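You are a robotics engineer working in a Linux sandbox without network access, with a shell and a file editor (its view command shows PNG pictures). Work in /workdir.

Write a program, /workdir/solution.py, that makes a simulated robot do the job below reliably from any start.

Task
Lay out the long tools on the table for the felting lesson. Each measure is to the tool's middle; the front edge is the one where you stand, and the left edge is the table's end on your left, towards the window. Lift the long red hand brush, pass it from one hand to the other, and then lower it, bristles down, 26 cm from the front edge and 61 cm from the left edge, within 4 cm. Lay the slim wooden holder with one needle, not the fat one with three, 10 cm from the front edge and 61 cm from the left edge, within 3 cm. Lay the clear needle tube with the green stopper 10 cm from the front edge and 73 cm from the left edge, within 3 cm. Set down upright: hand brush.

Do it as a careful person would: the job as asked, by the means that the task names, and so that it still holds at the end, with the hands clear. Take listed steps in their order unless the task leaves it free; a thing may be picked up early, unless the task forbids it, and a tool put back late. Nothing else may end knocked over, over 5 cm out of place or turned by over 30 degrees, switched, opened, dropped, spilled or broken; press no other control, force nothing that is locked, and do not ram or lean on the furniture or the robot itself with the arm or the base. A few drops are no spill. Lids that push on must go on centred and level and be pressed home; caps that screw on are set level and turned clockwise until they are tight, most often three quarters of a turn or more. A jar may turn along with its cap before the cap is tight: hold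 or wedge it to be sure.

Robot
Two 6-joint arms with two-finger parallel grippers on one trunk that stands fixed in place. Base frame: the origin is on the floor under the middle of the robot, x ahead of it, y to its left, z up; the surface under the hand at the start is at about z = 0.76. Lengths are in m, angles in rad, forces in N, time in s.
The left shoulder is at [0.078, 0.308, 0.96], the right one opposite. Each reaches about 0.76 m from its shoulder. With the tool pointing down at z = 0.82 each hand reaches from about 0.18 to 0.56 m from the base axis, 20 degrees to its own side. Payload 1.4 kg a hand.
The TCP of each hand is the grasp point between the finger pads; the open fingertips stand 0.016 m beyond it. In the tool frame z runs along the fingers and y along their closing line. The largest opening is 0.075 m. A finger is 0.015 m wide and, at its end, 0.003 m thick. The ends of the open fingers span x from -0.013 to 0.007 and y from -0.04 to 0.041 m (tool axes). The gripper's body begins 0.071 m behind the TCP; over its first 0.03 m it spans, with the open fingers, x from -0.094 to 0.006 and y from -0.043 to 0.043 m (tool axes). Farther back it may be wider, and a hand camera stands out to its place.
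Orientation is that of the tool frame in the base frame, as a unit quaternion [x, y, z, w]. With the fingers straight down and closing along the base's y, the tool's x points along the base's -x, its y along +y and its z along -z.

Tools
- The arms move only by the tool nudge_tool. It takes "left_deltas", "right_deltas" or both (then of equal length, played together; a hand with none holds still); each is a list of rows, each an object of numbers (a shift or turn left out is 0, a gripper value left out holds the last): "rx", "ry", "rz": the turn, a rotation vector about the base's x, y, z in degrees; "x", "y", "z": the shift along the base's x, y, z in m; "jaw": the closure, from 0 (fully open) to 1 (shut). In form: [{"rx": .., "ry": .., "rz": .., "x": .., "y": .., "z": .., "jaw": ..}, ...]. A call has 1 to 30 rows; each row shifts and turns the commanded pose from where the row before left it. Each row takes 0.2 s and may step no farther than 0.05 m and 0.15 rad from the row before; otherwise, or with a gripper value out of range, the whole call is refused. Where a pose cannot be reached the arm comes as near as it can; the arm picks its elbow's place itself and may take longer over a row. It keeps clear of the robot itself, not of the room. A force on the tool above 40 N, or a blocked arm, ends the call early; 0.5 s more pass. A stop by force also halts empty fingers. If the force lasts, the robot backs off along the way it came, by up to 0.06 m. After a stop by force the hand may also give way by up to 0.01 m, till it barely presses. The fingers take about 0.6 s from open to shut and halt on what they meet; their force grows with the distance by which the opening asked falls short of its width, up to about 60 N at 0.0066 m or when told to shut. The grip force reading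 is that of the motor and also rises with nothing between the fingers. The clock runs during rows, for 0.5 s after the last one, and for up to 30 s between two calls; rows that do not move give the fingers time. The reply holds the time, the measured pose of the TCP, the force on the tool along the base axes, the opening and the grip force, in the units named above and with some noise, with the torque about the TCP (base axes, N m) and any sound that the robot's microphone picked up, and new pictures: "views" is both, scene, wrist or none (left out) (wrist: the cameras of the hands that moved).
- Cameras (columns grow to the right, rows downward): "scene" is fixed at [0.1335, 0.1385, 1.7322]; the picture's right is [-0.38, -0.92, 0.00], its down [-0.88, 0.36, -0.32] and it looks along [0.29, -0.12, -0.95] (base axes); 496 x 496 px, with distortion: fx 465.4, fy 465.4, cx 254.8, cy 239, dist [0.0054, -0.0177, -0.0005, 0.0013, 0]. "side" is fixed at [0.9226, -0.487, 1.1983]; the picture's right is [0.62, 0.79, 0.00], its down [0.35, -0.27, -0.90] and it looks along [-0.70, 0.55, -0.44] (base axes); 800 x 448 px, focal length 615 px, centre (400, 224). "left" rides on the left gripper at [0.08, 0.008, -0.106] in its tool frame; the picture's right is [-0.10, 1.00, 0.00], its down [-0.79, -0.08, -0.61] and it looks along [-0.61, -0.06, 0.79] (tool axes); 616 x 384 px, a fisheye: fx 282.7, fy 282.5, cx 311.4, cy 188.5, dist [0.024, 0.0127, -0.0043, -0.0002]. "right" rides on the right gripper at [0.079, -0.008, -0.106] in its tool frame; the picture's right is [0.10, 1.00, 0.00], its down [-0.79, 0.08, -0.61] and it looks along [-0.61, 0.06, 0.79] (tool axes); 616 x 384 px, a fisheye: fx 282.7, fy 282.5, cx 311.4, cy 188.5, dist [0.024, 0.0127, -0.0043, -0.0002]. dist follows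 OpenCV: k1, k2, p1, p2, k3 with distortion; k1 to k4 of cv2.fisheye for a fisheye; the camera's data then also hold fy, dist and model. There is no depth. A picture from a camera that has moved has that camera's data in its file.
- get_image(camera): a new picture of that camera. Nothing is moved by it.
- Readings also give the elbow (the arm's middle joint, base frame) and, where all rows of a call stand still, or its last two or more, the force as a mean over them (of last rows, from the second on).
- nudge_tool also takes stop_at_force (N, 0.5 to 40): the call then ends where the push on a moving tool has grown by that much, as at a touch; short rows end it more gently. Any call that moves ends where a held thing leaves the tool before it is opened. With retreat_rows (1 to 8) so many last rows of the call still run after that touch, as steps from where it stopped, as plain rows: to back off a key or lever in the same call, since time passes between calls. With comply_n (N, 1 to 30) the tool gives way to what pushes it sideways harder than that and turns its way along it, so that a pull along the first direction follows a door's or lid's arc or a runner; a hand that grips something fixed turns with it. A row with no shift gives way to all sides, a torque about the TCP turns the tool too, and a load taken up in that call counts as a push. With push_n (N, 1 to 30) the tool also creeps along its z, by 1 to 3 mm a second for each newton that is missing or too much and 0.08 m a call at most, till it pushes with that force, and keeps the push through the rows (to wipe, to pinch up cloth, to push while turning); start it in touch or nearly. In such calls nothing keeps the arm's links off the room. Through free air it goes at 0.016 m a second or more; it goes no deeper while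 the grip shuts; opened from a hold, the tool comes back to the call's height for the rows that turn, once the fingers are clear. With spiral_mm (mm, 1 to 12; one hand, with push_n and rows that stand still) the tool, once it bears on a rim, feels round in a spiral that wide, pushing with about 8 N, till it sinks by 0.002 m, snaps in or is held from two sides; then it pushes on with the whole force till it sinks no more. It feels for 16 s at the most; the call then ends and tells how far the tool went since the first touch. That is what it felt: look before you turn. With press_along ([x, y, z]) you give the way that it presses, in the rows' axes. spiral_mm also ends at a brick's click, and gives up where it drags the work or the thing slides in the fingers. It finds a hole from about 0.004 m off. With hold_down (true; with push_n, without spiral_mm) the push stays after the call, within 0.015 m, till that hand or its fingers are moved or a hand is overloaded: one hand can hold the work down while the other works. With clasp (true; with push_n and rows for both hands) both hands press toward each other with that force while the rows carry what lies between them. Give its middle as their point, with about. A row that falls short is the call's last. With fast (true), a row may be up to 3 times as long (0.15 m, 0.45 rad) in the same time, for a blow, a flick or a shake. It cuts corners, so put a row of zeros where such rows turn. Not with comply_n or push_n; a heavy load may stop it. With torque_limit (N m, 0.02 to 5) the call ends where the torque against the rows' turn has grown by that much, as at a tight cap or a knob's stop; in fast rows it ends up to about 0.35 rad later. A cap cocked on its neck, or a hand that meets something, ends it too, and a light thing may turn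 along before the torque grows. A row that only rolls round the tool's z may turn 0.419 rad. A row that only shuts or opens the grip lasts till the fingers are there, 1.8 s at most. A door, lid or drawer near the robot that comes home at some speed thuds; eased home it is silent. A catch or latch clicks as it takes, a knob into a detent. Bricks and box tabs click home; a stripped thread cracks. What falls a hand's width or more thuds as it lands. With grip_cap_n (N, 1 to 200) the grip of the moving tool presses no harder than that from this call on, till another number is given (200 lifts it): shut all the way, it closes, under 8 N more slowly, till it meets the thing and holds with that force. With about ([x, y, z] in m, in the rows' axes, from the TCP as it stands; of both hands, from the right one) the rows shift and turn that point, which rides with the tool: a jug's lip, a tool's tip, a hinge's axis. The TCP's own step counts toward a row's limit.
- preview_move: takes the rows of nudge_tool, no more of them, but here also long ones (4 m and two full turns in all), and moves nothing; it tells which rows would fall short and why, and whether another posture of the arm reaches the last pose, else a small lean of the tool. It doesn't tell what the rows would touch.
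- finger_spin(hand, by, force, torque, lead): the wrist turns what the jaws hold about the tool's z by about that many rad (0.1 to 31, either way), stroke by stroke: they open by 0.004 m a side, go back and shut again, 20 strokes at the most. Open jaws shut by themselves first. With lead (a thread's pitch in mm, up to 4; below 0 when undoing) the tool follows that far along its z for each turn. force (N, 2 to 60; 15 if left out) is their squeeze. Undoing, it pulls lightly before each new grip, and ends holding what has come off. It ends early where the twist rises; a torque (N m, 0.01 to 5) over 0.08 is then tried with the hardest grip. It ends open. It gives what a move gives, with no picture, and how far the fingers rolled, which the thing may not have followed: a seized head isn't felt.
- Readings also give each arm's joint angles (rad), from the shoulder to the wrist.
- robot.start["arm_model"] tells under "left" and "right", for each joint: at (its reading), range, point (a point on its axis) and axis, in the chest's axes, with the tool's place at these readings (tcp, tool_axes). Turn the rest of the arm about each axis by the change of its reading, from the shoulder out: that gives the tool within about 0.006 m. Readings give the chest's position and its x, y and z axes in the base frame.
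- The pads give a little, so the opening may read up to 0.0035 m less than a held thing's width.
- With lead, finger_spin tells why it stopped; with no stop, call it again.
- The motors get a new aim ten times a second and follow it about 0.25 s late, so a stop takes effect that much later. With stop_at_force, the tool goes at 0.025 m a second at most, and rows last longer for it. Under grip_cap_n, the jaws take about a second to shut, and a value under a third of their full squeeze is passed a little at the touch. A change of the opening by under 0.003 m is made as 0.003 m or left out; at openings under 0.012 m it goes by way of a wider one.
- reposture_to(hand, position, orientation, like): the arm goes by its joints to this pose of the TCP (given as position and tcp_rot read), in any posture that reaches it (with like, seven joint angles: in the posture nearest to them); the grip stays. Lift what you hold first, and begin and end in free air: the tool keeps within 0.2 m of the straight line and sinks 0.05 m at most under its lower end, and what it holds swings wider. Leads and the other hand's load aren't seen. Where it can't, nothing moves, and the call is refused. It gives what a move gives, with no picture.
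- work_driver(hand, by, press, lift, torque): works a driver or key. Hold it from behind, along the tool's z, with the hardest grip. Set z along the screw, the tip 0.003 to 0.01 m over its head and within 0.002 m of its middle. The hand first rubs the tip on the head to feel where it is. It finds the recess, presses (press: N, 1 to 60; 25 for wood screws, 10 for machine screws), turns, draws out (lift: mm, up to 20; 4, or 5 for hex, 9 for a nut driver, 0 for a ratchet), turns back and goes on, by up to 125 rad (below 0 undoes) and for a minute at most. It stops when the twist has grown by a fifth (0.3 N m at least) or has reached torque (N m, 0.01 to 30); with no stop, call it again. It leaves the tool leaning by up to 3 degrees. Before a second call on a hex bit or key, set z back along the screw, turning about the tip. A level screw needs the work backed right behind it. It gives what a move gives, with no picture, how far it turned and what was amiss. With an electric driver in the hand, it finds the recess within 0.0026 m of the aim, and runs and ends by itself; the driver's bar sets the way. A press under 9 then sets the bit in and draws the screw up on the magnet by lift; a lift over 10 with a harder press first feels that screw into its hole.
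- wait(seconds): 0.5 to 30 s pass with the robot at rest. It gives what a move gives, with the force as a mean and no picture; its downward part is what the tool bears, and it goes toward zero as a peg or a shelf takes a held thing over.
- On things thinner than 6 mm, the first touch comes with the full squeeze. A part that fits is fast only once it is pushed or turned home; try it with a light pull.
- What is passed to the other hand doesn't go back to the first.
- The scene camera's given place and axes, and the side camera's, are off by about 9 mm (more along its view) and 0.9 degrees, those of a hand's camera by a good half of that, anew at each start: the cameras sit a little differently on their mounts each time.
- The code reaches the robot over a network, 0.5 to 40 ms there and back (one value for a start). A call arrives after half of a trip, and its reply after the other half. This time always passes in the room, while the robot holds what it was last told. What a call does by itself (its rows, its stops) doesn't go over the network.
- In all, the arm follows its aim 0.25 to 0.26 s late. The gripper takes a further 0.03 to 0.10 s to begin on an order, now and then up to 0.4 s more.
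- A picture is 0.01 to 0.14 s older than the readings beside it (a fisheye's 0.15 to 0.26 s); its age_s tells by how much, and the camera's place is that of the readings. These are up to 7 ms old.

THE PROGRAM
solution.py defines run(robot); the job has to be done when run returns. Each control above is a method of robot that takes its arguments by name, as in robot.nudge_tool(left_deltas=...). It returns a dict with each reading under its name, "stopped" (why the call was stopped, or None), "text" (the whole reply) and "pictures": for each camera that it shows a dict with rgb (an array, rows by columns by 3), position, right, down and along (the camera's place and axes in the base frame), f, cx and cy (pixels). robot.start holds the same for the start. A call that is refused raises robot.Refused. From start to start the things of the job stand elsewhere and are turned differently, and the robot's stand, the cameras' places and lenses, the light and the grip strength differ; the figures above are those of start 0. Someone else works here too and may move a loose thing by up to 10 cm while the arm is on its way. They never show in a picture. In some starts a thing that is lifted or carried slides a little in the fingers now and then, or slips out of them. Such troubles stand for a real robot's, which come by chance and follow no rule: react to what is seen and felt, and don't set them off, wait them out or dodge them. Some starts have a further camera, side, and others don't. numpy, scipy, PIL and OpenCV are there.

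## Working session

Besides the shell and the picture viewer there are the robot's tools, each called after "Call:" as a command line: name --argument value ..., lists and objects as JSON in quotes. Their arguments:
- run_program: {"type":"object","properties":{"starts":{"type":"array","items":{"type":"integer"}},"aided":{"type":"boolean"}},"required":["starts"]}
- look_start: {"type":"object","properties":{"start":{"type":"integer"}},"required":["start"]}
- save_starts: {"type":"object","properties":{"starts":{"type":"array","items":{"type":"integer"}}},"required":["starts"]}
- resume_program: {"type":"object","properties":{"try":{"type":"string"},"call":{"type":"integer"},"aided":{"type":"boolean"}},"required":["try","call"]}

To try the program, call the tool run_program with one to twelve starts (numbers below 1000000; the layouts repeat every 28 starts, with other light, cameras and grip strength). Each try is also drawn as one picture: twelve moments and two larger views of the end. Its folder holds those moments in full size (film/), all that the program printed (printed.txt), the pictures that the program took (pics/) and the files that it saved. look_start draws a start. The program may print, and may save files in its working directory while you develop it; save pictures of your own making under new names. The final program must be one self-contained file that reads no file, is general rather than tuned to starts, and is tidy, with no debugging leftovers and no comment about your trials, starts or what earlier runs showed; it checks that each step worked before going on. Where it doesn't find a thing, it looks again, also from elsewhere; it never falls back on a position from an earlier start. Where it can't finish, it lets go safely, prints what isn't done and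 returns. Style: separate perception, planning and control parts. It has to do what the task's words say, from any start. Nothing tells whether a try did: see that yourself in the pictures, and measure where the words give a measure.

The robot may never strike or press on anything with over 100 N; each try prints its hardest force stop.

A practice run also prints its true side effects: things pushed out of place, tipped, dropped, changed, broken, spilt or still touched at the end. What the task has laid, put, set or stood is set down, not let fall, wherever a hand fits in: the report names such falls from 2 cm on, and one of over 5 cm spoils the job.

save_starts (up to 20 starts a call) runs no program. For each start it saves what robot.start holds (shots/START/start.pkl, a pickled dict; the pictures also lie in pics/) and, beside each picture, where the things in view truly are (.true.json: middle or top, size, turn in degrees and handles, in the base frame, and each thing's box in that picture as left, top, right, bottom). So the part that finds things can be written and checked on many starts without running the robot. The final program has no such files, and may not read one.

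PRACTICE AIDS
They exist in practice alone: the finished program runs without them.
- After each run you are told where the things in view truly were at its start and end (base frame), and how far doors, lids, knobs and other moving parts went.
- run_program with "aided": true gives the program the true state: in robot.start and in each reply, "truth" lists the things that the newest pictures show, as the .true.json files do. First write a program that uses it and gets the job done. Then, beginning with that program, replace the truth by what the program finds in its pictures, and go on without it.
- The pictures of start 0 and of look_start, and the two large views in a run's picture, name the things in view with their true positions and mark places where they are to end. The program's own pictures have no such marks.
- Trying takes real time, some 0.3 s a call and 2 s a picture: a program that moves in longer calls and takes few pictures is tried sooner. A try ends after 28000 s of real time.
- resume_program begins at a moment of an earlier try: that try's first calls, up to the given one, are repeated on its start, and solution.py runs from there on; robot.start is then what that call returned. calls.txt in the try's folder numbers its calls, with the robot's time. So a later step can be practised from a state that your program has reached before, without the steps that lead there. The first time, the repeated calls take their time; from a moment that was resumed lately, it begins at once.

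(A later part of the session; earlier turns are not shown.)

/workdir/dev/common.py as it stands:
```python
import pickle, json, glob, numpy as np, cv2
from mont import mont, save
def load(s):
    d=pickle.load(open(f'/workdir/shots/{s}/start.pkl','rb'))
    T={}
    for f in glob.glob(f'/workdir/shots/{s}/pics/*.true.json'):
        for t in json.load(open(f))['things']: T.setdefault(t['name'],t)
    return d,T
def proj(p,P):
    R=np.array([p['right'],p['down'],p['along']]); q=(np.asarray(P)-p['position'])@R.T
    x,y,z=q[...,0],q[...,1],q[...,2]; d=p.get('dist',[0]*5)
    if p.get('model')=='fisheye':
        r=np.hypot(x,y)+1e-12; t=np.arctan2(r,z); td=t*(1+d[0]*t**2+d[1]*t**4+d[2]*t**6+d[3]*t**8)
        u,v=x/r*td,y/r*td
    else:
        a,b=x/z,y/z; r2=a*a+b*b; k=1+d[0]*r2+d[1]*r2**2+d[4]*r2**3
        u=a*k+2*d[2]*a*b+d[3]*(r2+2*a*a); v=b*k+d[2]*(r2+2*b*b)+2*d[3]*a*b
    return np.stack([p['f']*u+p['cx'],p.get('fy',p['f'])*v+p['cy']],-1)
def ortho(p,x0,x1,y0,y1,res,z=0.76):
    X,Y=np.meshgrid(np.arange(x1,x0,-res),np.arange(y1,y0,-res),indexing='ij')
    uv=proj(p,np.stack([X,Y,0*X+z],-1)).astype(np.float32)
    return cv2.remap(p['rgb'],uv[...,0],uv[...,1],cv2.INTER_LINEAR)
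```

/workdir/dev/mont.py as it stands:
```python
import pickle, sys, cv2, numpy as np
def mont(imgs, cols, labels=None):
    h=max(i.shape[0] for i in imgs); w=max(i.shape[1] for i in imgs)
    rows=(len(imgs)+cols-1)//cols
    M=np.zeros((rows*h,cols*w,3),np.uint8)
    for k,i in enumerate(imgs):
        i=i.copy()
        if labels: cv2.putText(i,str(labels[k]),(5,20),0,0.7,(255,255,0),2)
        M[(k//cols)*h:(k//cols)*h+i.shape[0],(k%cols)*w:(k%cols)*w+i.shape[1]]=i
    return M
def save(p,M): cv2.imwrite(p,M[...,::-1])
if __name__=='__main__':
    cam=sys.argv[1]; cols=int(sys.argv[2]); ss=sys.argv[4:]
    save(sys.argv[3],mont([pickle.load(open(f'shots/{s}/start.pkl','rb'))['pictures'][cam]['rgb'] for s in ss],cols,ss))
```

View /workdir/dev/m1.png

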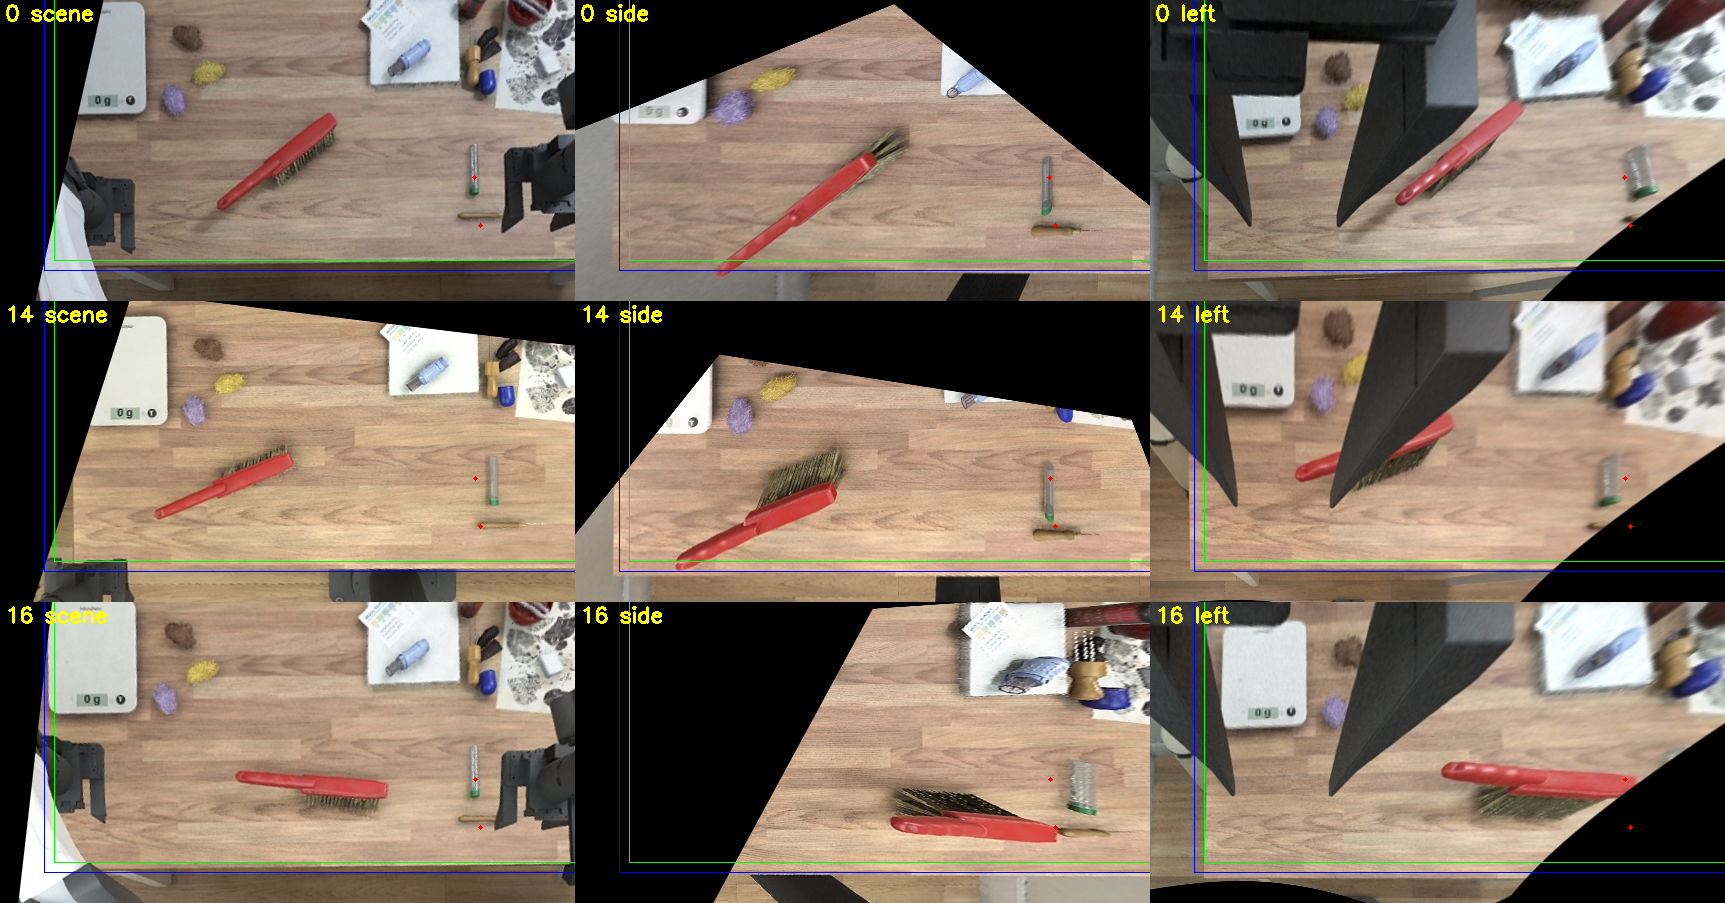

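```bash
cd /workdir; cat > solution.py <<'E'
import numpy as np, pickle, os, time
from scipy.spatial.transform import Rotation as Rot
DOWN=Rot.from_quat([0,1,0,0])
def ori(yaw,tilt): return Rot.from_euler('ZY',[yaw,-tilt],degrees=True)*DOWN
def run(robot):
    print(os.getcwd(), os.path.exists('/workdir/dev/common.py'), [a for a in dir(robot) if not a.startswith('_')])
    log=[('start',None,robot.start)]
    last=robot.start
    cmd={h:(np.array(last[h+'_position']),Rot.from_quat(last[h+'_tcp_rot'])) for h in('left','right')}
    def go(t,views='both',**kw):
        nonlocal last
        n=2
        for h,(p,R) in t.items():
            n=max(n,int(np.ceil(np.linalg.norm(p-cmd[h][0])/0.03)),int(np.ceil((R*cmd[h][1].inv()).magnitude()/0.12)))
        a={}
        for h,(p,R) in t.items():
            d=(np.array(p)-cmd[h][0])/n; r=(R*cmd[h][1].inv()).as_rotvec(degrees=True)/n
            a[h+'_deltas']=[dict(x=d[0],y=d[1],z=d[2],rx=r[0],ry=r[1],rz=r[2])]*n+[dict(x=0)]*2
            cmd[h]=(np.array(p),R)
        last=robot.nudge_tool(views=views,**a,**kw)
        log.append(('go',{h:(cmd[h][0],cmd[h][1].as_quat()) for h in cmd},last))
        for h in t:
            print(h,'cmd',cmd[h][0],'err',np.round(last[h+'_position']-cmd[h][0],4),np.round((Rot.from_quat(last[h+'_tcp_rot'])*cmd[h][1].inv()).as_rotvec(degrees=True),1),'F',last[h+'_wrist_force'],last['stopped'],last['time'],list(last.get('pictures',{})))
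    go({'left':([0.30,0.50,1.03],ori(0,5)),'right':([0.30,-0.42,1.03],ori(0,5))})
    print(last['text']); print(list(last))
    go({'left':([0.30,0.50,1.03],ori(0,5)),'right':([0.30,-0.42,1.03],ori(0,5))},views='none')
    go({'left':([0.30,0.50,1.03],ori(0,5)),'right':([0.30,-0.42,1.03],ori(0,5))},views='none')
    go({'left':([0.33,0.25,1.03],ori(0,15)),'right':([0.33,-0.15,1.03],ori(0,15))})
    go({'left':([0.38,0.10,0.92],ori(-90,25)),'right':([0.38,-0.10,0.92],ori(90,25))})
    go({'left':([0.45,0.25,0.92],ori(-45,25)),'right':([0.38,-0.22,0.88],ori(90,15))})
    go({'left':([0.38,0.52,0.90],ori(30,0)),'right':([0.45,-0.22,0.87],ori(0,10))})
    go({'left':([0.30,0.50,1.03],ori(0,5)),'right':([0.30,-0.42,1.03],ori(0,5))})
    try:
        r=robot.get_image(camera='side'); log.append(('img',None,r)); print(list(r), r['text'])
    except robot.Refused as e: print(e)
    r=robot.preview_move(right_deltas=[dict(x=0.3,y=0.45,z=-0.22)]); print(r)
    pickle.dump(log,open('log.pkl','wb'))
E
```

```text
(no output)
```

Call:
run_program --starts '[0]' --aided true

```text
start 0: the program ran to its end; ended at 21 s after 10 calls; force stops 0; side effects: none; picture: runs/003_start0/film.png
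truly, at the start (base frame, m): hand brush middle [0.472, 0.147, 0.799], turned -52.0 degrees; craft table top [0.78, -0.15, 0.76], turned -90.0 degrees; slim wooden needle holder middle [0.38, -0.26, 0.766], turned 0.0 degrees; spare needle tube middle [0.476, -0.25, 0.769], turned -90.0 degrees; needle peg middle [0.379, -0.304, 0.766], turned 0.0 degrees; short felting needle middle [0.38, -0.325, 0.766], turned 0.0 degrees; needle tube stopper middle [0.43, -0.251, 0.769], turned -90.0 degrees; spare felting needle middle [0.478, -0.251, 0.765], turned -89.0 degrees; spare felting needle middle [0.478, -0.249, 0.764], turned -90.0 degrees; kitchen scale tare button middle [0.614, 0.435, 0.779], slid to -0.0 (shut 0.0, open 0.002); lilac wool tuft middle [0.617, 0.35, 0.771]; tool drawer middle [0.499, 0.27, 0.664], slid to 0.0 (shut 0.0, open 0.3); punch cap middle [0.639, -0.276, 0.775], turned -85.0 degrees; wooden holder handle middle [0.663, -0.249, 0.773], turned -90.0 degrees; clear needle guard middle [0.668, -0.095, 0.786], slid to -0.0 (shut 0.0, open 0.022); wooden three-needle holder middle [0.695, -0.249, 0.773], turned -90.0 degrees
truly, at the end (base frame, m): hand brush middle [0.472, 0.147, 0.799], turned -52.0 degrees; craft table top [0.78, -0.15, 0.76], turned -90.0 degrees; slim wooden needle holder middle [0.38, -0.26, 0.766], turned 0.0 degrees; spare needle tube middle [0.476, -0.25, 0.769], turned -90.0 degrees; short felting needle middle [0.38, -0.325, 0.766], turned 0.0 degrees; needle peg middle [0.379, -0.304, 0.766], turned 0.0 degrees; needle tube stopper middle [0.43, -0.251, 0.769], turned -90.0 degrees; spare felting needle middle [0.478, -0.251, 0.765], turned -89.0 degrees; spare felting needle middle [0.478, -0.249, 0.764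], turned -90.0 degrees; kitchen scale tare button middle [0.614, 0.435, 0.779], slid to -0.0 (shut 0.0, open 0.002); punch cap middle [0.639, -0.276, 0.775], turned -85.0 degrees; lilac wool tuft middle [0.617, 0.35, 0.771]
truly, parts that move: kitchen scale tare button slides from 0 (shut) to 2 (open) mm: -0 at the start, -0 to -0 on the way, -0 at the end; tool drawer slides from 0 (shut) to 300 (open) mm: 0 at the start, 0 to 0 on the way, 0 at the end; clear needle guard slides from 0 (shut) to 22 (open) mm: -0 at the start, -0 to -0 on the way, -0 at the end; guard lock collar turns from 0 (shut) to 60 (open) degrees: -0 at the start, -0 to -0 on the way, -0 at the end
2  0.8  0.1] F [-0.9, -0.5, -2.1] None 20.7 ['scene', 'right', 'left']
right cmd [ 0.3  -0.42  1.03] err [ 0.0045  0.0031 -0.0042] [-0.1  0.4  0.2] F [0.1, -0.1, -2.0] None 20.7 ['scene', 'right', 'left']
['stopped', 'text', 'taken', 'truth', 'pictures'] taken
{'stopped': None, 'text': 'right hand would fall short: row 1 (row 1: joint 4 at its end (1 is at the shoulder); short by 0.172 m and 0.0 rad; no clear posture reaches the last pose from here)', 'right hand would fall short': 'row 1 (row 1: joint 4 at its end (1 is at the shoulder); short by 0.172 m and 0.0 rad; no clear posture reaches the last pose from here)', 'truth': [{'name': 'hand brush', 'centre': [0.472, 0.147, 0.799], 'size': [0.284, 0.036, 0.078], 'yaw': -52.0, 'tilt': 0, 'foot_top_z': [0.76, 0.838], 'handles': [[0.42, 0.214, 0.823]]}, {'name': 'craft table', 'top': [0.78, -0.15, 0.76], 'size': [1.48, 0.94], 'yaw': -90.0}, {'name': 'slim wooden needle holder', 'centre': [0.38, -0.26, 0.766], 'size': [0.012, 0.011, 0.081], 'yaw': 0.0, 'tilt': 90, 'foot_top_z': [0.76, 0.771]}, {'name': 'spare needle tube', 'centre': [0.476, -0.25, 0.769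], 'size': [0.019, 0.019, 0.088], 'yaw': -90.0, 'tilt': 90, 'foot_top_z': [0.756, 0.781]}, {'name': 'short felting needle', 'centre': [0.38, -0.325, 0.766], 'size': [0.004, 0.001, 0.07], 'yaw': 0.0, 'tilt': 90, 'foot_top_z': [0.765, 0.766]}, {'name': 'needle peg', 'centre': [0.379, -0.304, 0.766], 'size': [0.003, 0.005, 0.024], 'yaw': 0.0, 'tilt': 90, 'foot_top_z': [0.763, 0.768]}, {'name': 'needle tube stopper', 'centre': [0.43, -0.251, 0.769], 'size': [0.018, 0.017, 0.015], 'yaw': -90.0, 'tilt': 90, 'foot_top_z': [0.757, 0.78]}, {'name': 'spare felting needle', 'centre': [0.478, -0.251, 0.765], 'size': [0.005, 0.002, 0.076], 'yaw': -89.0, 'tilt': 90, 'foot_top_z': [0.762, 0.767]}, {'name': 'spare felting needle', 'centre': [0.478, -0.249, 0.764], 'size': [0.005, 0.002, 0.076], 'yaw': -90.0, 'tilt': 90, 'foot_top_z': [0.762, 0.766]}, {'name': 'kitchen scale tare button', 'centre': [0.614, 0.435, 0.779], 'handles': [[0.614, 0.435, 0.781]], 'moves': 'slides', 'axis': [0.0, 0.0, -1.0], 'now': -0.0, 'shut_open': [0.0, 0.002]}, {'name': 'punch cap', 'centre': [0.639, -0.276, 0.775], 'size': [0.031, 0.031, 0.041], 'yaw': -85.0, 'tilt': 90, 'foot_top_z': [0.756, 0.794]}, {'name': 'lilac wool tuft', 'centre': [0.617, 0.35, 0.771], 'corners': [[0.642, 0.356, 0.769], [0.622, 0.367, 0.77], [0.593, 0.345, 0.773], [0.602, 0.334, 0.773]], 'top_z': 0.782}], 'pictures': {}}
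```

```bash
cd /workdir; ls runs/ runs/003_start0 runs/003_start0/*/; cut -c1-260 runs/003_start0/printed.txt; cat runs/003_start0/calls.txt | cut -c1-200
```

```text
runs/:
003_start0

runs/003_start0:
calls.txt
film
film.png
log.pkl
pics
printed.txt
solution.py

runs/003_start0/film/:
00_0s.png
01_2s.png
02_2s.png
03_8s.png
04_12s.png
05_12s.png
06_14s.png
07_14s.png
08_18s.png
09_21s.png
10_21s.png
11_21s.png

runs/003_start0/pics/:
000_left.json
000_left.png
000_right.json
000_right.png
000_scene.json
000_scene.png
000_side.json
000_side.png
001_left.json
001_left.png
001_right.json
001_right.png
001_scene.json
001_scene.png
004_left.json
004_left.png
004_right.json
004_right.png
004_scene.json
004_scene.png
005_left.json
005_left.png
005_right.json
005_right.png
005_scene.json
005_scene.png
006_left.json
006_left.png
006_right.json
006_right.png
006_scene.json
006_scene.png
007_left.json
007_left.png
007_right.json
007_right.png
007_scene.json
007_scene.png
008_left.json
008_left.png
008_right.json
008_right.png
008_scene.json
008_scene.png
009_side.json
009_side.png
/workdir/runs/003_start0 True ['Refused', 'start']
left cmd [0.3  0.5  1.03] err [-0.0005 -0.0009  0.0017] [0.4 0.1 0.2] F [-2.8, -4.0, -3.1] None 2.2 ['scene', 'right', 'left']
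right cmd [ 0.3  -0.42  1.03] err [-0.0009  0.0001 -0.0005] [-0.3 -0.   0.1] F [-2.8, 2.4, -3.9] None 2.2 ['scene', 'right', 'left']
time: 2.2
left_position: [0.2995, 0.4991, 1.0317]
left_tcp_rot: [-0.002, 0.999, 0.004, 0.043]
left_wrist_force: [-2.8, -4.0, -3.1]
left_mean force: [-4.07, -4.07, -3.41]
left_moment: [0.06, -0.01, 0.04]
left_width: 0.075
left_finger_force: 0.1
left_joint angles: [-0.634, 0.241, 0.0, 1.335, 1.492, 1.525, -0.63]
left_elbow: [0.127, 0.3489, 1.2161]
right_position: [0.2991, -0.4199, 1.0295]
right_tcp_rot: [-0.001, 0.999, -0.003, 0.044]
right_wrist_force: [-2.8, 2.4, -3.9]
right_mean force: [-4.44, 2.62, -3.85]
right_moment: [-0.05, -0.03, -0.07]
right_width: 0.075
right_finger_force: 0.0
right_joint angles: [-0.417, 0.075, 0.0, 1.538, 1.445, 1.539, -0.417]
right_elbow: [0.096, -0.316, 1.2228]
left joints allow a turn about the tool's z of: [1.396, -2.793]
right joints allow a turn about the tool's z of: [2.618, -1.571]
chest position: [0.0001, -0.0001, 0.96]
chest axes: [[1.0, 0.0, 0.0], [0.0, 1.0, 0.0], [0.0, 0.0, 1.0]]
['stopped', 'text', 'time', 'left_position', 'left_tcp_rot', 'left_wrist_force', 'left_mean force', 'left_moment', 'left_width', 'left_finger_force', 'left_joint angles', 'left_elbow', 'right_position', 'right_tcp_rot', 'right_wrist_force', 'right_mean force',
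left cmd [0.3  0.5  1.03] err [-0.0005 -0.0009  0.0017] [0.4 0.1 0.2] F [-2.3, -3.3, -3.5] None 3.5 []
right cmd [ 0.3  -0.42  1.03] err [-0.0009  0.0001 -0.0005] [-0.3 -0.   0.1] F [-2.8, 1.9, -2.1] None 3.5 []
left cmd [0.3  0.5  1.03] err [-0.0005 -0.0008  0.0018] [ 0.4 -0.   0.2] F [-2.6, -3.0, -2.2] None 4.9 []
right cmd [ 0.3  -0.42  1.03] err [-0.0009  0.0001 -0.0004] [-0.3 -0.   0.1] F [-2.4, 2.2, -2.6] None 4.9 []
left cmd [0.33 0.25 1.03] err [-0.0008 -0.0019  0.0018] [-0.3  0.2 -0.2] F [-1.7, 1.1, 0.0] None 7.8 ['scene', 'right', 'left']
right cmd [ 0.33 -0.15  1.03] err [-0.0011 -0.0002  0.0014] [0.1 0.2 0.1] F [-3.4, -2.7, -2.9] None 7.8 ['scene', 'right', 'left']
left cmd [0.38 0.1  0.92] err [-0.001   0.0027  0.0002] [0.4 0.2 0.6] F [-1.9, 1.6, 0.4] None 11.6 ['scene', 'right', 'left']
right cmd [ 0.38 -0.1   0.92] err [-0.0027  0.0006  0.0004] [-0.1 -0.4 -0.2] F [-3.2, -0.7, -1.1] None 11.6 ['scene', 'right', 'left']
left cmd [0.45 0.25 0.92] err [-0.0034  0.001  -0.0013] [-0.   0.2 -0.2] F [-3.9, 0.5, -1.4] None 13.9 ['scene', 'right', 'left']
right cmd [ 0.38 -0.22  0.88] err [-0.002  0.004 -0.003] [0.3 0.7 0. ] F [2.2, 1.2, 0.5] None 13.9 ['scene', 'right', 'left']
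left cmd [0.38 0.52 0.9 ] err [ 0.0002 -0.0022  0.0026] [ 0.2 -0.3 -0.2] F [-3.6, -2.3, -0.7] None 17.7 ['scene', 'right', 'left']
right cmd [ 0.45 -0.22  0.87] err [0.0006 0.0023 0.0025] [ 0.3 -0.6  0.7] F [-2.7, 0.7, 0.1] None 17.7 ['scene', 'right', 'left']
left cmd [0.3  0.5  1.03] err [ 0.0001  0.0011 -0.0058] [-0.2  0.8  0.1] F [-0.9, -0.5, -2.1] None 20.7 ['scene', 'right', 'left']
right cmd [ 0.3  -0.42  1.03] err [ 0.0045  0.0031 -0.0042] [-0.1  0.4  0.2] F [0.1, -0.1, -2.0] None 20.7 ['scene', 'right', 'left']
['stopped', 'text', 'taken', 'truth', 'pictures'] taken
{'stopped': None, 'text': 'right hand would fall short: row 1 (row 1: joint 4 at its end (1 is at the shoulder); short by 0.172 m and 0.0 rad; no clear posture reaches the last pose from here)', 'right hand would fall short': 'row 1 (row 1: joint 4 at its end 
1 2.2 s nudge_tool
2 3.5 s nudge_tool
3 4.9 s nudge_tool
4 7.8 s nudge_tool
5 11.6 s nudge_tool
6 13.9 s nudge_tool
7 17.7 s nudge_tool
8 20.7 s nudge_tool
9 20.7 s get_image
10 20.8 s preview_move
```

```bash
cd /workdir/dev; cat > t2.py <<'E'
from common import *
L=pickle.load(open('../runs/003_start0/log.pkl','rb'))
ims=[];lab=[]
for i in [1,4,5,6,7]:
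    for c in ['scene','left','right']:
        im=L[i][2]['pictures'][c]['rgb']
        if c=='scene': im=cv2.resize(im,(384,384))
        ims.append(im)
M=np.vstack([np.hstack(ims[i:i+3]) for i in range(0,len(ims),3)])
save('m1.png',M)
E
python3 t2.py
```

```text
(no output)
```

View /workdir/dev/m1.png

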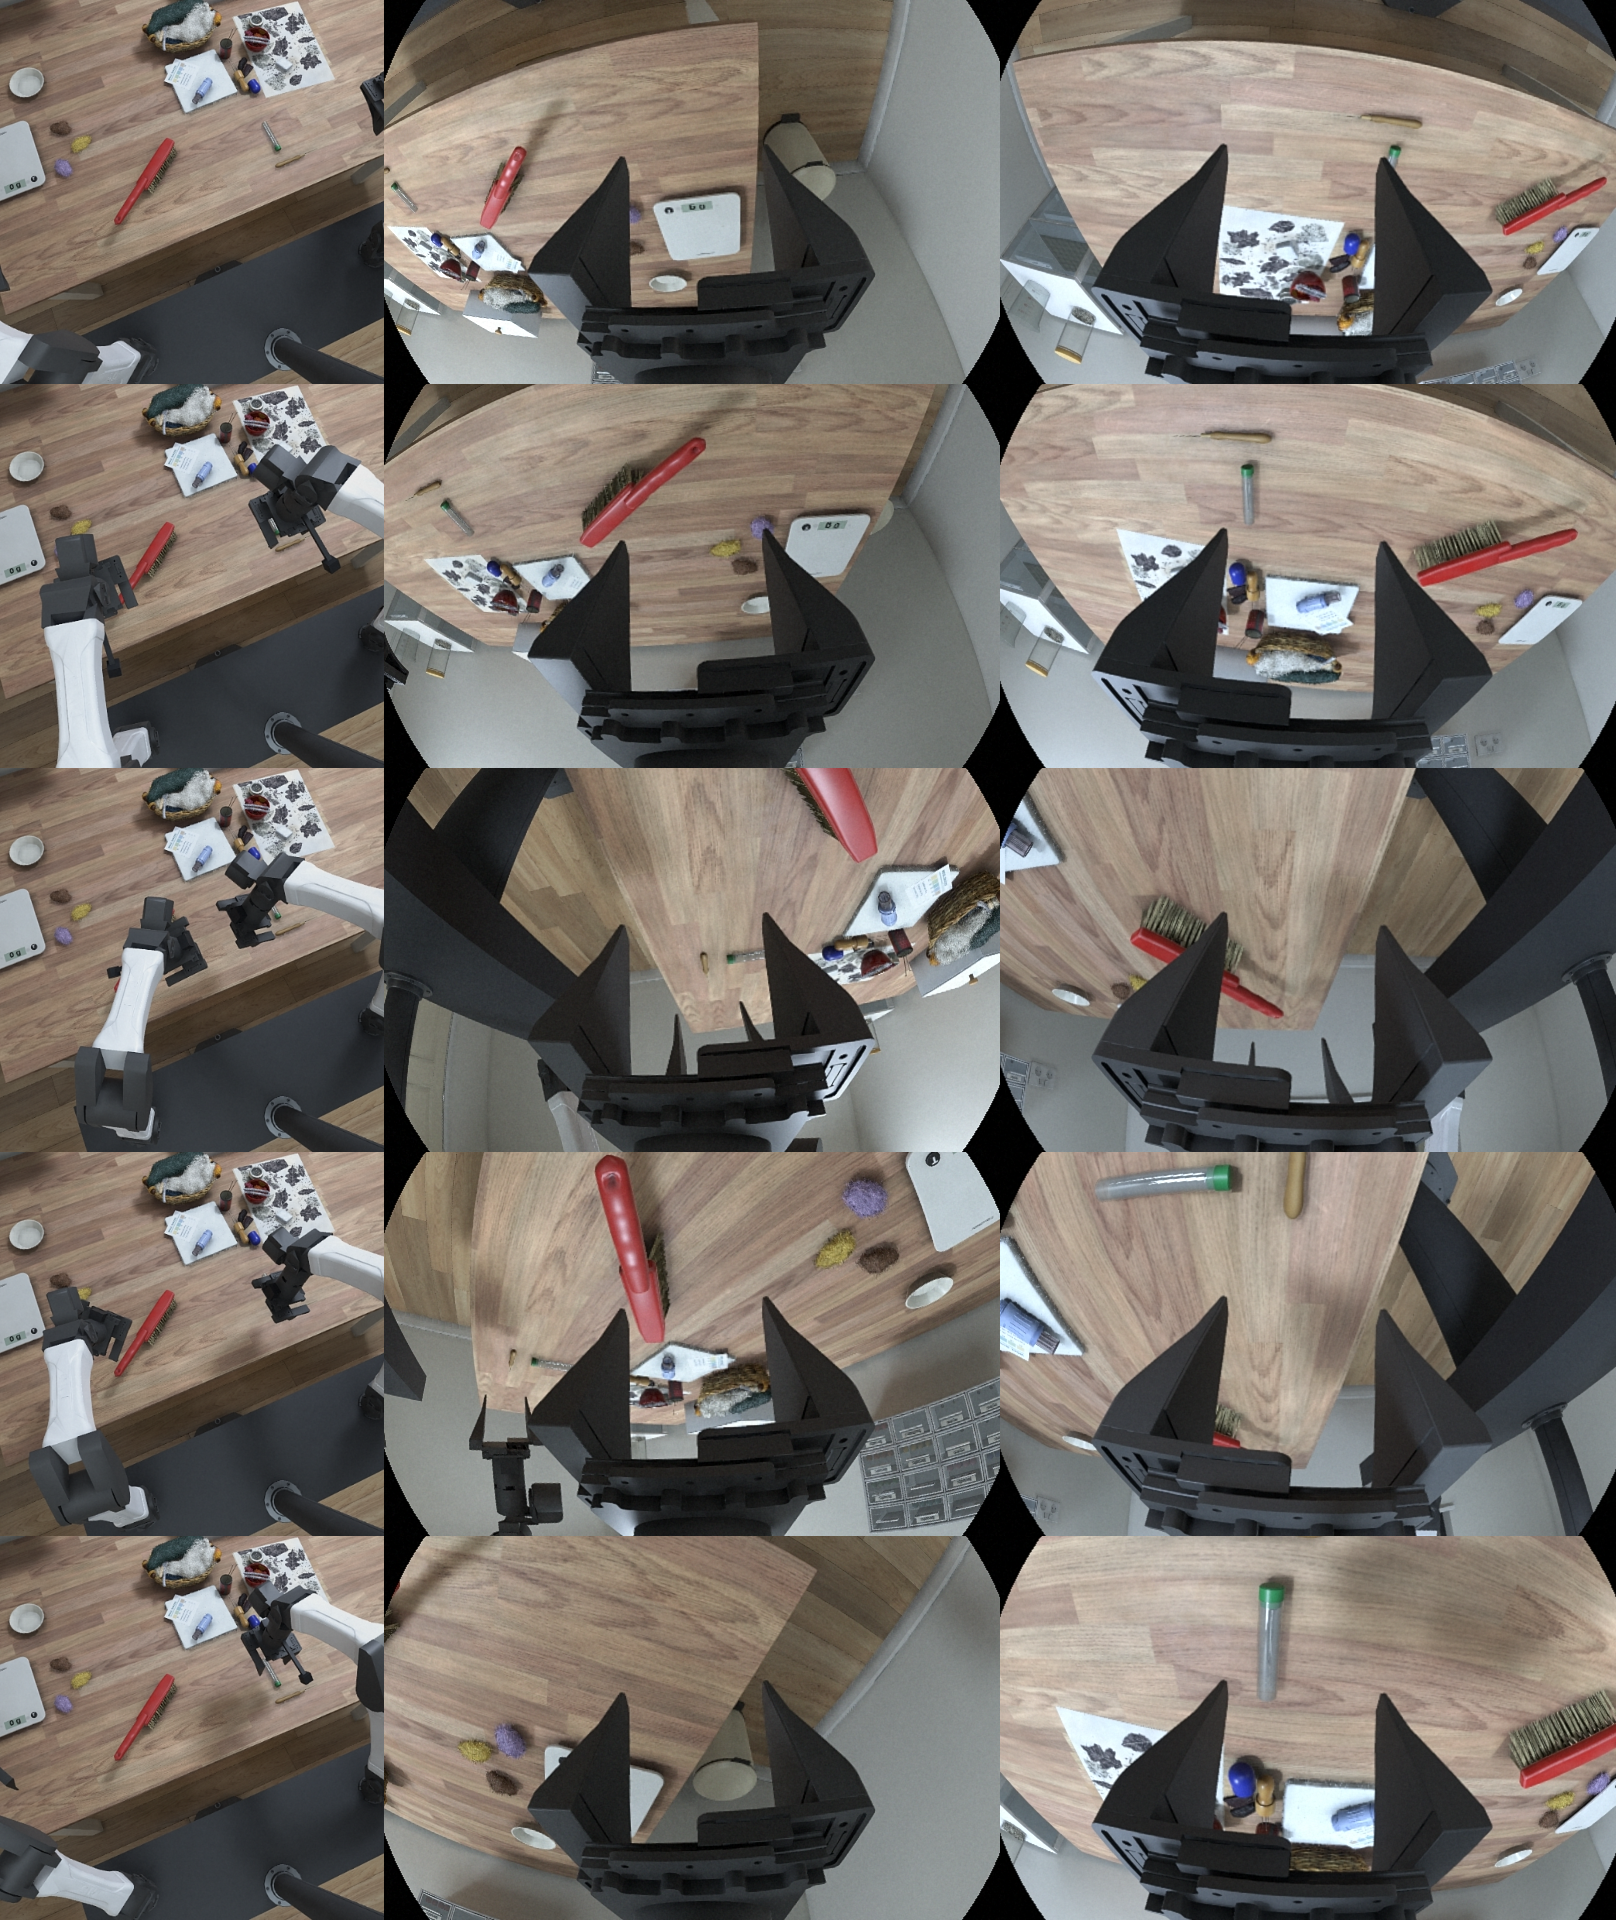

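```bash
mkdir -p /workdir/dev/src; cd /workdir/dev; cat > src/a_head.py <<'E'
"""Lays out a hand brush, a slim needle holder and a needle tube on the craft table.

The joint readings and the cameras' given places are a few degrees off, so every picture is
first registered against a map of the table's wood grain. That gives the true pose of the
camera, and of the hand that carries it, in one frame in which the table's edges and the
tools are measured too. Poses are 4 x 4 matrices in that frame; lengths are in m.
"""
import itertools
from dataclasses import dataclass

import cv2
import numpy as np
from scipy import ndimage
from scipy.optimize import least_squares
from scipy.spatial.transform import Rotation

HANDS = ("left", "right")
TABLE_Z = 0.76
UP = np.array([0.0, 0.0, 1.0])


class Failure(Exception):
    """A step that cannot be finished."""


# ======================================================================================
# Geometry
# ======================================================================================

def pose(position=(0.0, 0.0, 0.0), yaw=0.0, pitch=0.0, roll=0.0):
    """A pose from a position and turns, in degrees, about z, then y, then x."""
    result = np.eye(4)
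    result[:3, :3] = Rotation.from_euler("ZYX", [yaw, pitch, roll], degrees=True).as_matrix()
    result[:3, 3] = position
    return result


def tool_pose(position, heading, lean=0.0, bank=0.0):
    """A hand that points down, faces along heading, and leans its fingers that way."""
    return pose(position, heading, 0.0, bank) @ pose(pitch=180.0 - lean)


def apply(frame, points):
    return np.asarray(points) @ frame[:3, :3].T + frame[:3, 3]


def inverse(frame):
    return np.linalg.inv(frame)


def shifted(frame, shift):
    return pose(shift) @ frame


def disturbed(frame, change, pivot=None):
    """The frame shifted by change[:3] and turned about pivot by the rotation vector change[3:]."""
    pivot = frame[:3, 3] if pivot is None else pivot
    motion = np.eye(4)
    motion[:3, :3] = Rotation.from_rotvec(change[3:]).as_matrix()
    motion[:3, 3] = pivot + change[:3] - motion[:3, :3] @ pivot
    return motion @ frame


def difference(start, end):
    """The shift and rotation vector that take start to end."""
    turn = Rotation.from_matrix(end[:3, :3] @ start[:3, :3].T).as_rotvec()
    return np.concatenate([end[:3, 3] - start[:3, 3], turn])


def gap(start, end):
    """The distance and the angle, in degrees, between two poses."""
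    change = difference(start, end)
    return np.linalg.norm(change[:3]), np.degrees(np.linalg.norm(change[3:]))


def heading_of(direction):
    return float(np.degrees(np.arctan2(direction[1], direction[0])))


def wrapped(degrees):
    return (degrees + 180.0) % 360.0 - 180.0

E
cat > src/p_kin.py <<'E'
class Kinematics:
    """One arm's joints, solved for many tool poses at a time."""

    def __init__(self, start, hand):
        model = start["arm_model"][hand]
        chest = pose(start["chest position"])
        chest[:3, :3] = np.array(start["chest axes"]).T
        self.used = np.flatnonzero(np.linalg.norm(model["axis"], axis=1) > 0.5)
        self.home = np.array(model["at"])[self.used]
        self.limits = np.array(model["range"])[self.used]
        self.points = apply(chest, np.array(model["point"])[self.used])
        axes = np.array(model["axis"])[self.used] @ chest[:3, :3].T
        self.axes = axes / np.linalg.norm(axes, axis=1, keepdims=True)
        tool = pose(model["tcp"])
        tool[:3, :3] = Rotation.from_matrix(np.array(model["tool_axes"]).T).as_matrix()
        self.tool = chest @ tool
        self.shoulder = self.points[0]

    def forward(self, angles):
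        """The tool poses, and the joints' points and axes, for rows of joint angles."""
        frames = np.tile(np.eye(4), (len(angles), 1, 1))
        points, axes = [], []
        for point, axis, turn in zip(self.points, self.axes, (angles - self.home).T):
            points.append(frames[:, :3, :3] @ point + frames[:, :3, 3])
            axes.append(frames[:, :3, :3] @ axis)
            joint = np.tile(np.eye(4), (len(angles), 1, 1))
            joint[:, :3, :3] = Rotation.from_rotvec(np.outer(turn, axis)).as_matrix()
            joint[:, :3, 3] = point - joint[:, :3, :3] @ point
            frames = frames @ joint
        return frames @ self.tool, np.stack(points, 1), np.stack(axes, 1)

    def solve(self, targets):
        """Joint angles for the poses, and their least room to a joint's end (below 0: no reach)."""
        targets = np.reshape(targets, (-1, 4, 4))
        angles = np.tile(self.home, (len(targets), 1))
        for _ in range(25):
            tools, points, axes = self.forward(angles)
            turns = targets[:, :3, :3] @ tools[:, :3, :3].transpose(0, 2, 1)
            misses = np.hstack([targets[:, :3, 3] - tools[:, :3, 3],
                                0.2 * Rotation.from_matrix(turns).as_rotvec()])
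            rates = np.concatenate([np.cross(axes, tools[:, None, :3, 3] - points), 0.2 * axes], 2)
            normal = rates @ rates.transpose(0, 2, 1) + 1e-4 * np.eye(6)
            steps = np.linalg.solve(normal, rates @ misses[:, :, None])[:, :, 0]
            angles = np.clip(angles + np.clip(steps, -0.4, 0.4), *self.limits.T)
        room = np.minimum(angles - self.limits[:, 0], self.limits[:, 1] - angles)
        room[:, 2] -= STRETCH_RESERVE
        miss = np.linalg.norm(misses, axis=1)
        return angles, np.where(miss < 0.001, room.min(1), -1.0 - miss)

    def room(self, targets):
        return self.solve(targets)[1]

E
cat > t3.py <<'E'
from common import *
STRETCH_RESERVE=0
exec(open('src/a_head.py').read()); exec(open('src/p_kin.py').read())
d,T=load(0)
K={h:Kinematics(d,h) for h in HANDS}
L=pickle.load(open('../runs/003_start0/log.pkl','rb'))
np.set_printoptions(precision=3,suppress=True,linewidth=200)
for e in L[1:9:2]:
    r=e[2]
    for h in HANDS:
        P=pose(r[h+'_position']); P[:3,:3]=Rotation.from_quat(r[h+'_tcp_rot']).as_matrix()
        q,room=K[h].solve(P); print(h,q[0],np.array(r[h+'_joint angles'])[K[h].used],room)
print(tool_pose([0,0,0],0,20))
for z in [0.78,0.82,0.92,1.0,1.05]:
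  for lean in [0,10,20,30,40]:
    rs=np.arange(0.1,0.8,0.01)
    q,room=K['left'].solve([tool_pose([0.06+r,0.3,z],0,lean) for r in rs])
    ok=rs[room>0.02]; print(z,lean,ok.min() if len(ok) else None,ok.max() if len(ok) else None, q[room>0.02][-1] if len(ok) else None)
E
python3 t3.py
```

```text
left [-0.635  0.242  1.335  1.491  1.526 -0.629] [-0.634  0.241  1.335  1.492  1.525 -0.63 ] [0.045]
right [-0.417  0.075  1.538  1.445  1.541 -0.417] [-0.417  0.075  1.538  1.445  1.539 -0.417] [0.091]
left [-0.635  0.24   1.336  1.49   1.525 -0.63 ] [-0.634  0.241  1.335  1.492  1.525 -0.63 ] [0.046]
right [-0.417  0.075  1.538  1.446  1.541 -0.417] [-0.417  0.075  1.538  1.445  1.539 -0.417] [0.09]
left [ 0.485  0.3    1.711  0.92   1.194 -1.034] [ 0.485  0.298  1.712  0.918  1.194 -1.033] [0.616]
right [ 0.495  0.29   1.724  0.903  1.195 -1.031] [ 0.496  0.29   1.726  0.901  1.196 -1.033] [0.633]
left [-0.59   0.646  1.275  1.215  1.571 -0.07 ] [-0.59   0.648  1.272  1.216  1.569 -0.07 ] [0.321]
right [0.2   0.54  1.551 0.869 1.6   0.185] [0.199 0.541 1.55  0.871 1.599 0.183] [0.667]
[[-0.94   0.     0.342  0.   ]
 [ 0.     1.     0.     0.   ]
 [-0.342  0.    -0.94   0.   ]
 [ 0.     0.     0.     1.   ]]
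0.78 0 0.1 0.48999999999999977 [-0.     1.453  0.24   1.445  1.571 -0.   ]
0.78 10 0.1 0.5299999999999998 [-0.     1.395  0.344  1.228  1.571 -0.   ]
0.78 20 0.13 0.5699999999999997 [-0.     1.337  0.475  0.981  1.571 -0.   ]
0.78 30 0.17999999999999997 0.6099999999999998 [-0.     1.324  0.544  0.75   1.571 -0.   ]
0.78 40 0.22999999999999995 0.6499999999999997 [-0.     1.357  0.548  0.539  1.571 -0.   ]
0.82 0 0.1 0.47999999999999976 [-0.     1.279  0.434  1.428  1.571 -0.   ]
0.82 10 0.1 0.5199999999999998 [-0.     1.244  0.489  1.234  1.571 -0.   ]
0.82 20 0.1 0.5599999999999997 [-0.     1.209  0.572  1.011  1.571 -0.   ]
0.82 30 0.1 0.6099999999999998 [-0.     1.354  0.325  0.94   1.571 -0.   ]
0.82 40 0.19999999999999996 0.6499999999999997 [-0.     1.343  0.417  0.684  1.571 -0.   ]
0.92 0 0.1 0.4299999999999998 [-0.     0.882  0.8    1.46   1.571 -0.   ]
0.92 10 0.1 0.48999999999999977 [-0.     1.069  0.431  1.468  1.571 -0.   ]
0.92 20 0.1 0.5299999999999998 [-0.     1.017  0.545  1.231  1.571 -0.   ]
0.92 30 0.1 0.5799999999999997 [-0.     1.107  0.414  1.097  1.571 -0.   ]
0.92 40 0.1 0.6199999999999998 [-0.     1.064  0.571  0.809  1.571 -0.   ]
1.0 0 0.11 0.33999999999999986 [-0.     0.452  1.188  1.502  1.571 -0.   ]
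1.0 10 0.1 0.4299999999999998 [-0.     0.722  0.74   1.505  1.571 -0.   ]
1.0 20 0.1 0.48999999999999977 [-0.     0.879  0.47   1.444  1.571 -0.   ]
1.0 30 0.1 0.5399999999999998 [-0.     0.937  0.405  1.276  1.571 -0.   ]
1.0 40 0.1 0.5899999999999997 [-0.     0.996  0.368  1.079  1.571 -0.   ]
1.05 0 None None None
1.05 10 0.15999999999999998 0.34999999999999987 [-0.     0.369  1.086  1.513  1.571 -0.   ]
1.05 20 0.11 0.43999999999999984 [-0.     0.633  0.691  1.469  1.571 -0.   ]
1.05 30 0.1 0.4999999999999998 [-0.     0.749  0.534  1.334  1.571 -0.   ]
1.05 40 0.1 0.5599999999999997 [-0.     0.945  0.241  1.256  1.571 -0.   ]
```

```bash
cd /workdir; python3 - <<'E'
s=open('solution.py').read()
i=s.index("    go({'left':([0.30,0.50,1.03]")
s=s[:i]+'''    go({'left':([0.27,0.46,1.0],ori(0,2)),'right':([0.27,-0.40,1.0],ori(0,2))})
    go({'left':([0.39,0.54,1.0],ori(0,10)),'right':([0.41,-0.22,1.0],ori(0,10))},views='wrist')
    go({'left':([0.36,0.22,1.02],ori(0,12)),'right':([0.28,-0.06,1.0],ori(0,5))},views='wrist')
    go({'left':([0.38,0.10,0.93],ori(-90,25)),'right':([0.38,-0.10,0.93],ori(90,25))})
    go({'left':([0.48,0.25,0.91],ori(-45,25)),'right':([0.38,-0.22,0.84],ori(90,15))},views='wrist')
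    go({'left':([0.36,0.25,0.91],ori(60,25)),'right':([0.46,-0.22,0.83],ori(0,15))},views='wrist')
    pickle.dump(log,open('log.pkl','wb'))
'''
s=s.replace("            print(h,'cmd'","            if last['stopped']: print(h,'cmd'")
s=s.replace("    print(os.getcwd(), os.path.exists('/workdir/dev/common.py'), [a for a in dir(robot) if not a.startswith('_')])\n","")
open('solution.py','w').write(s)
E
```

```text
(no output)
```

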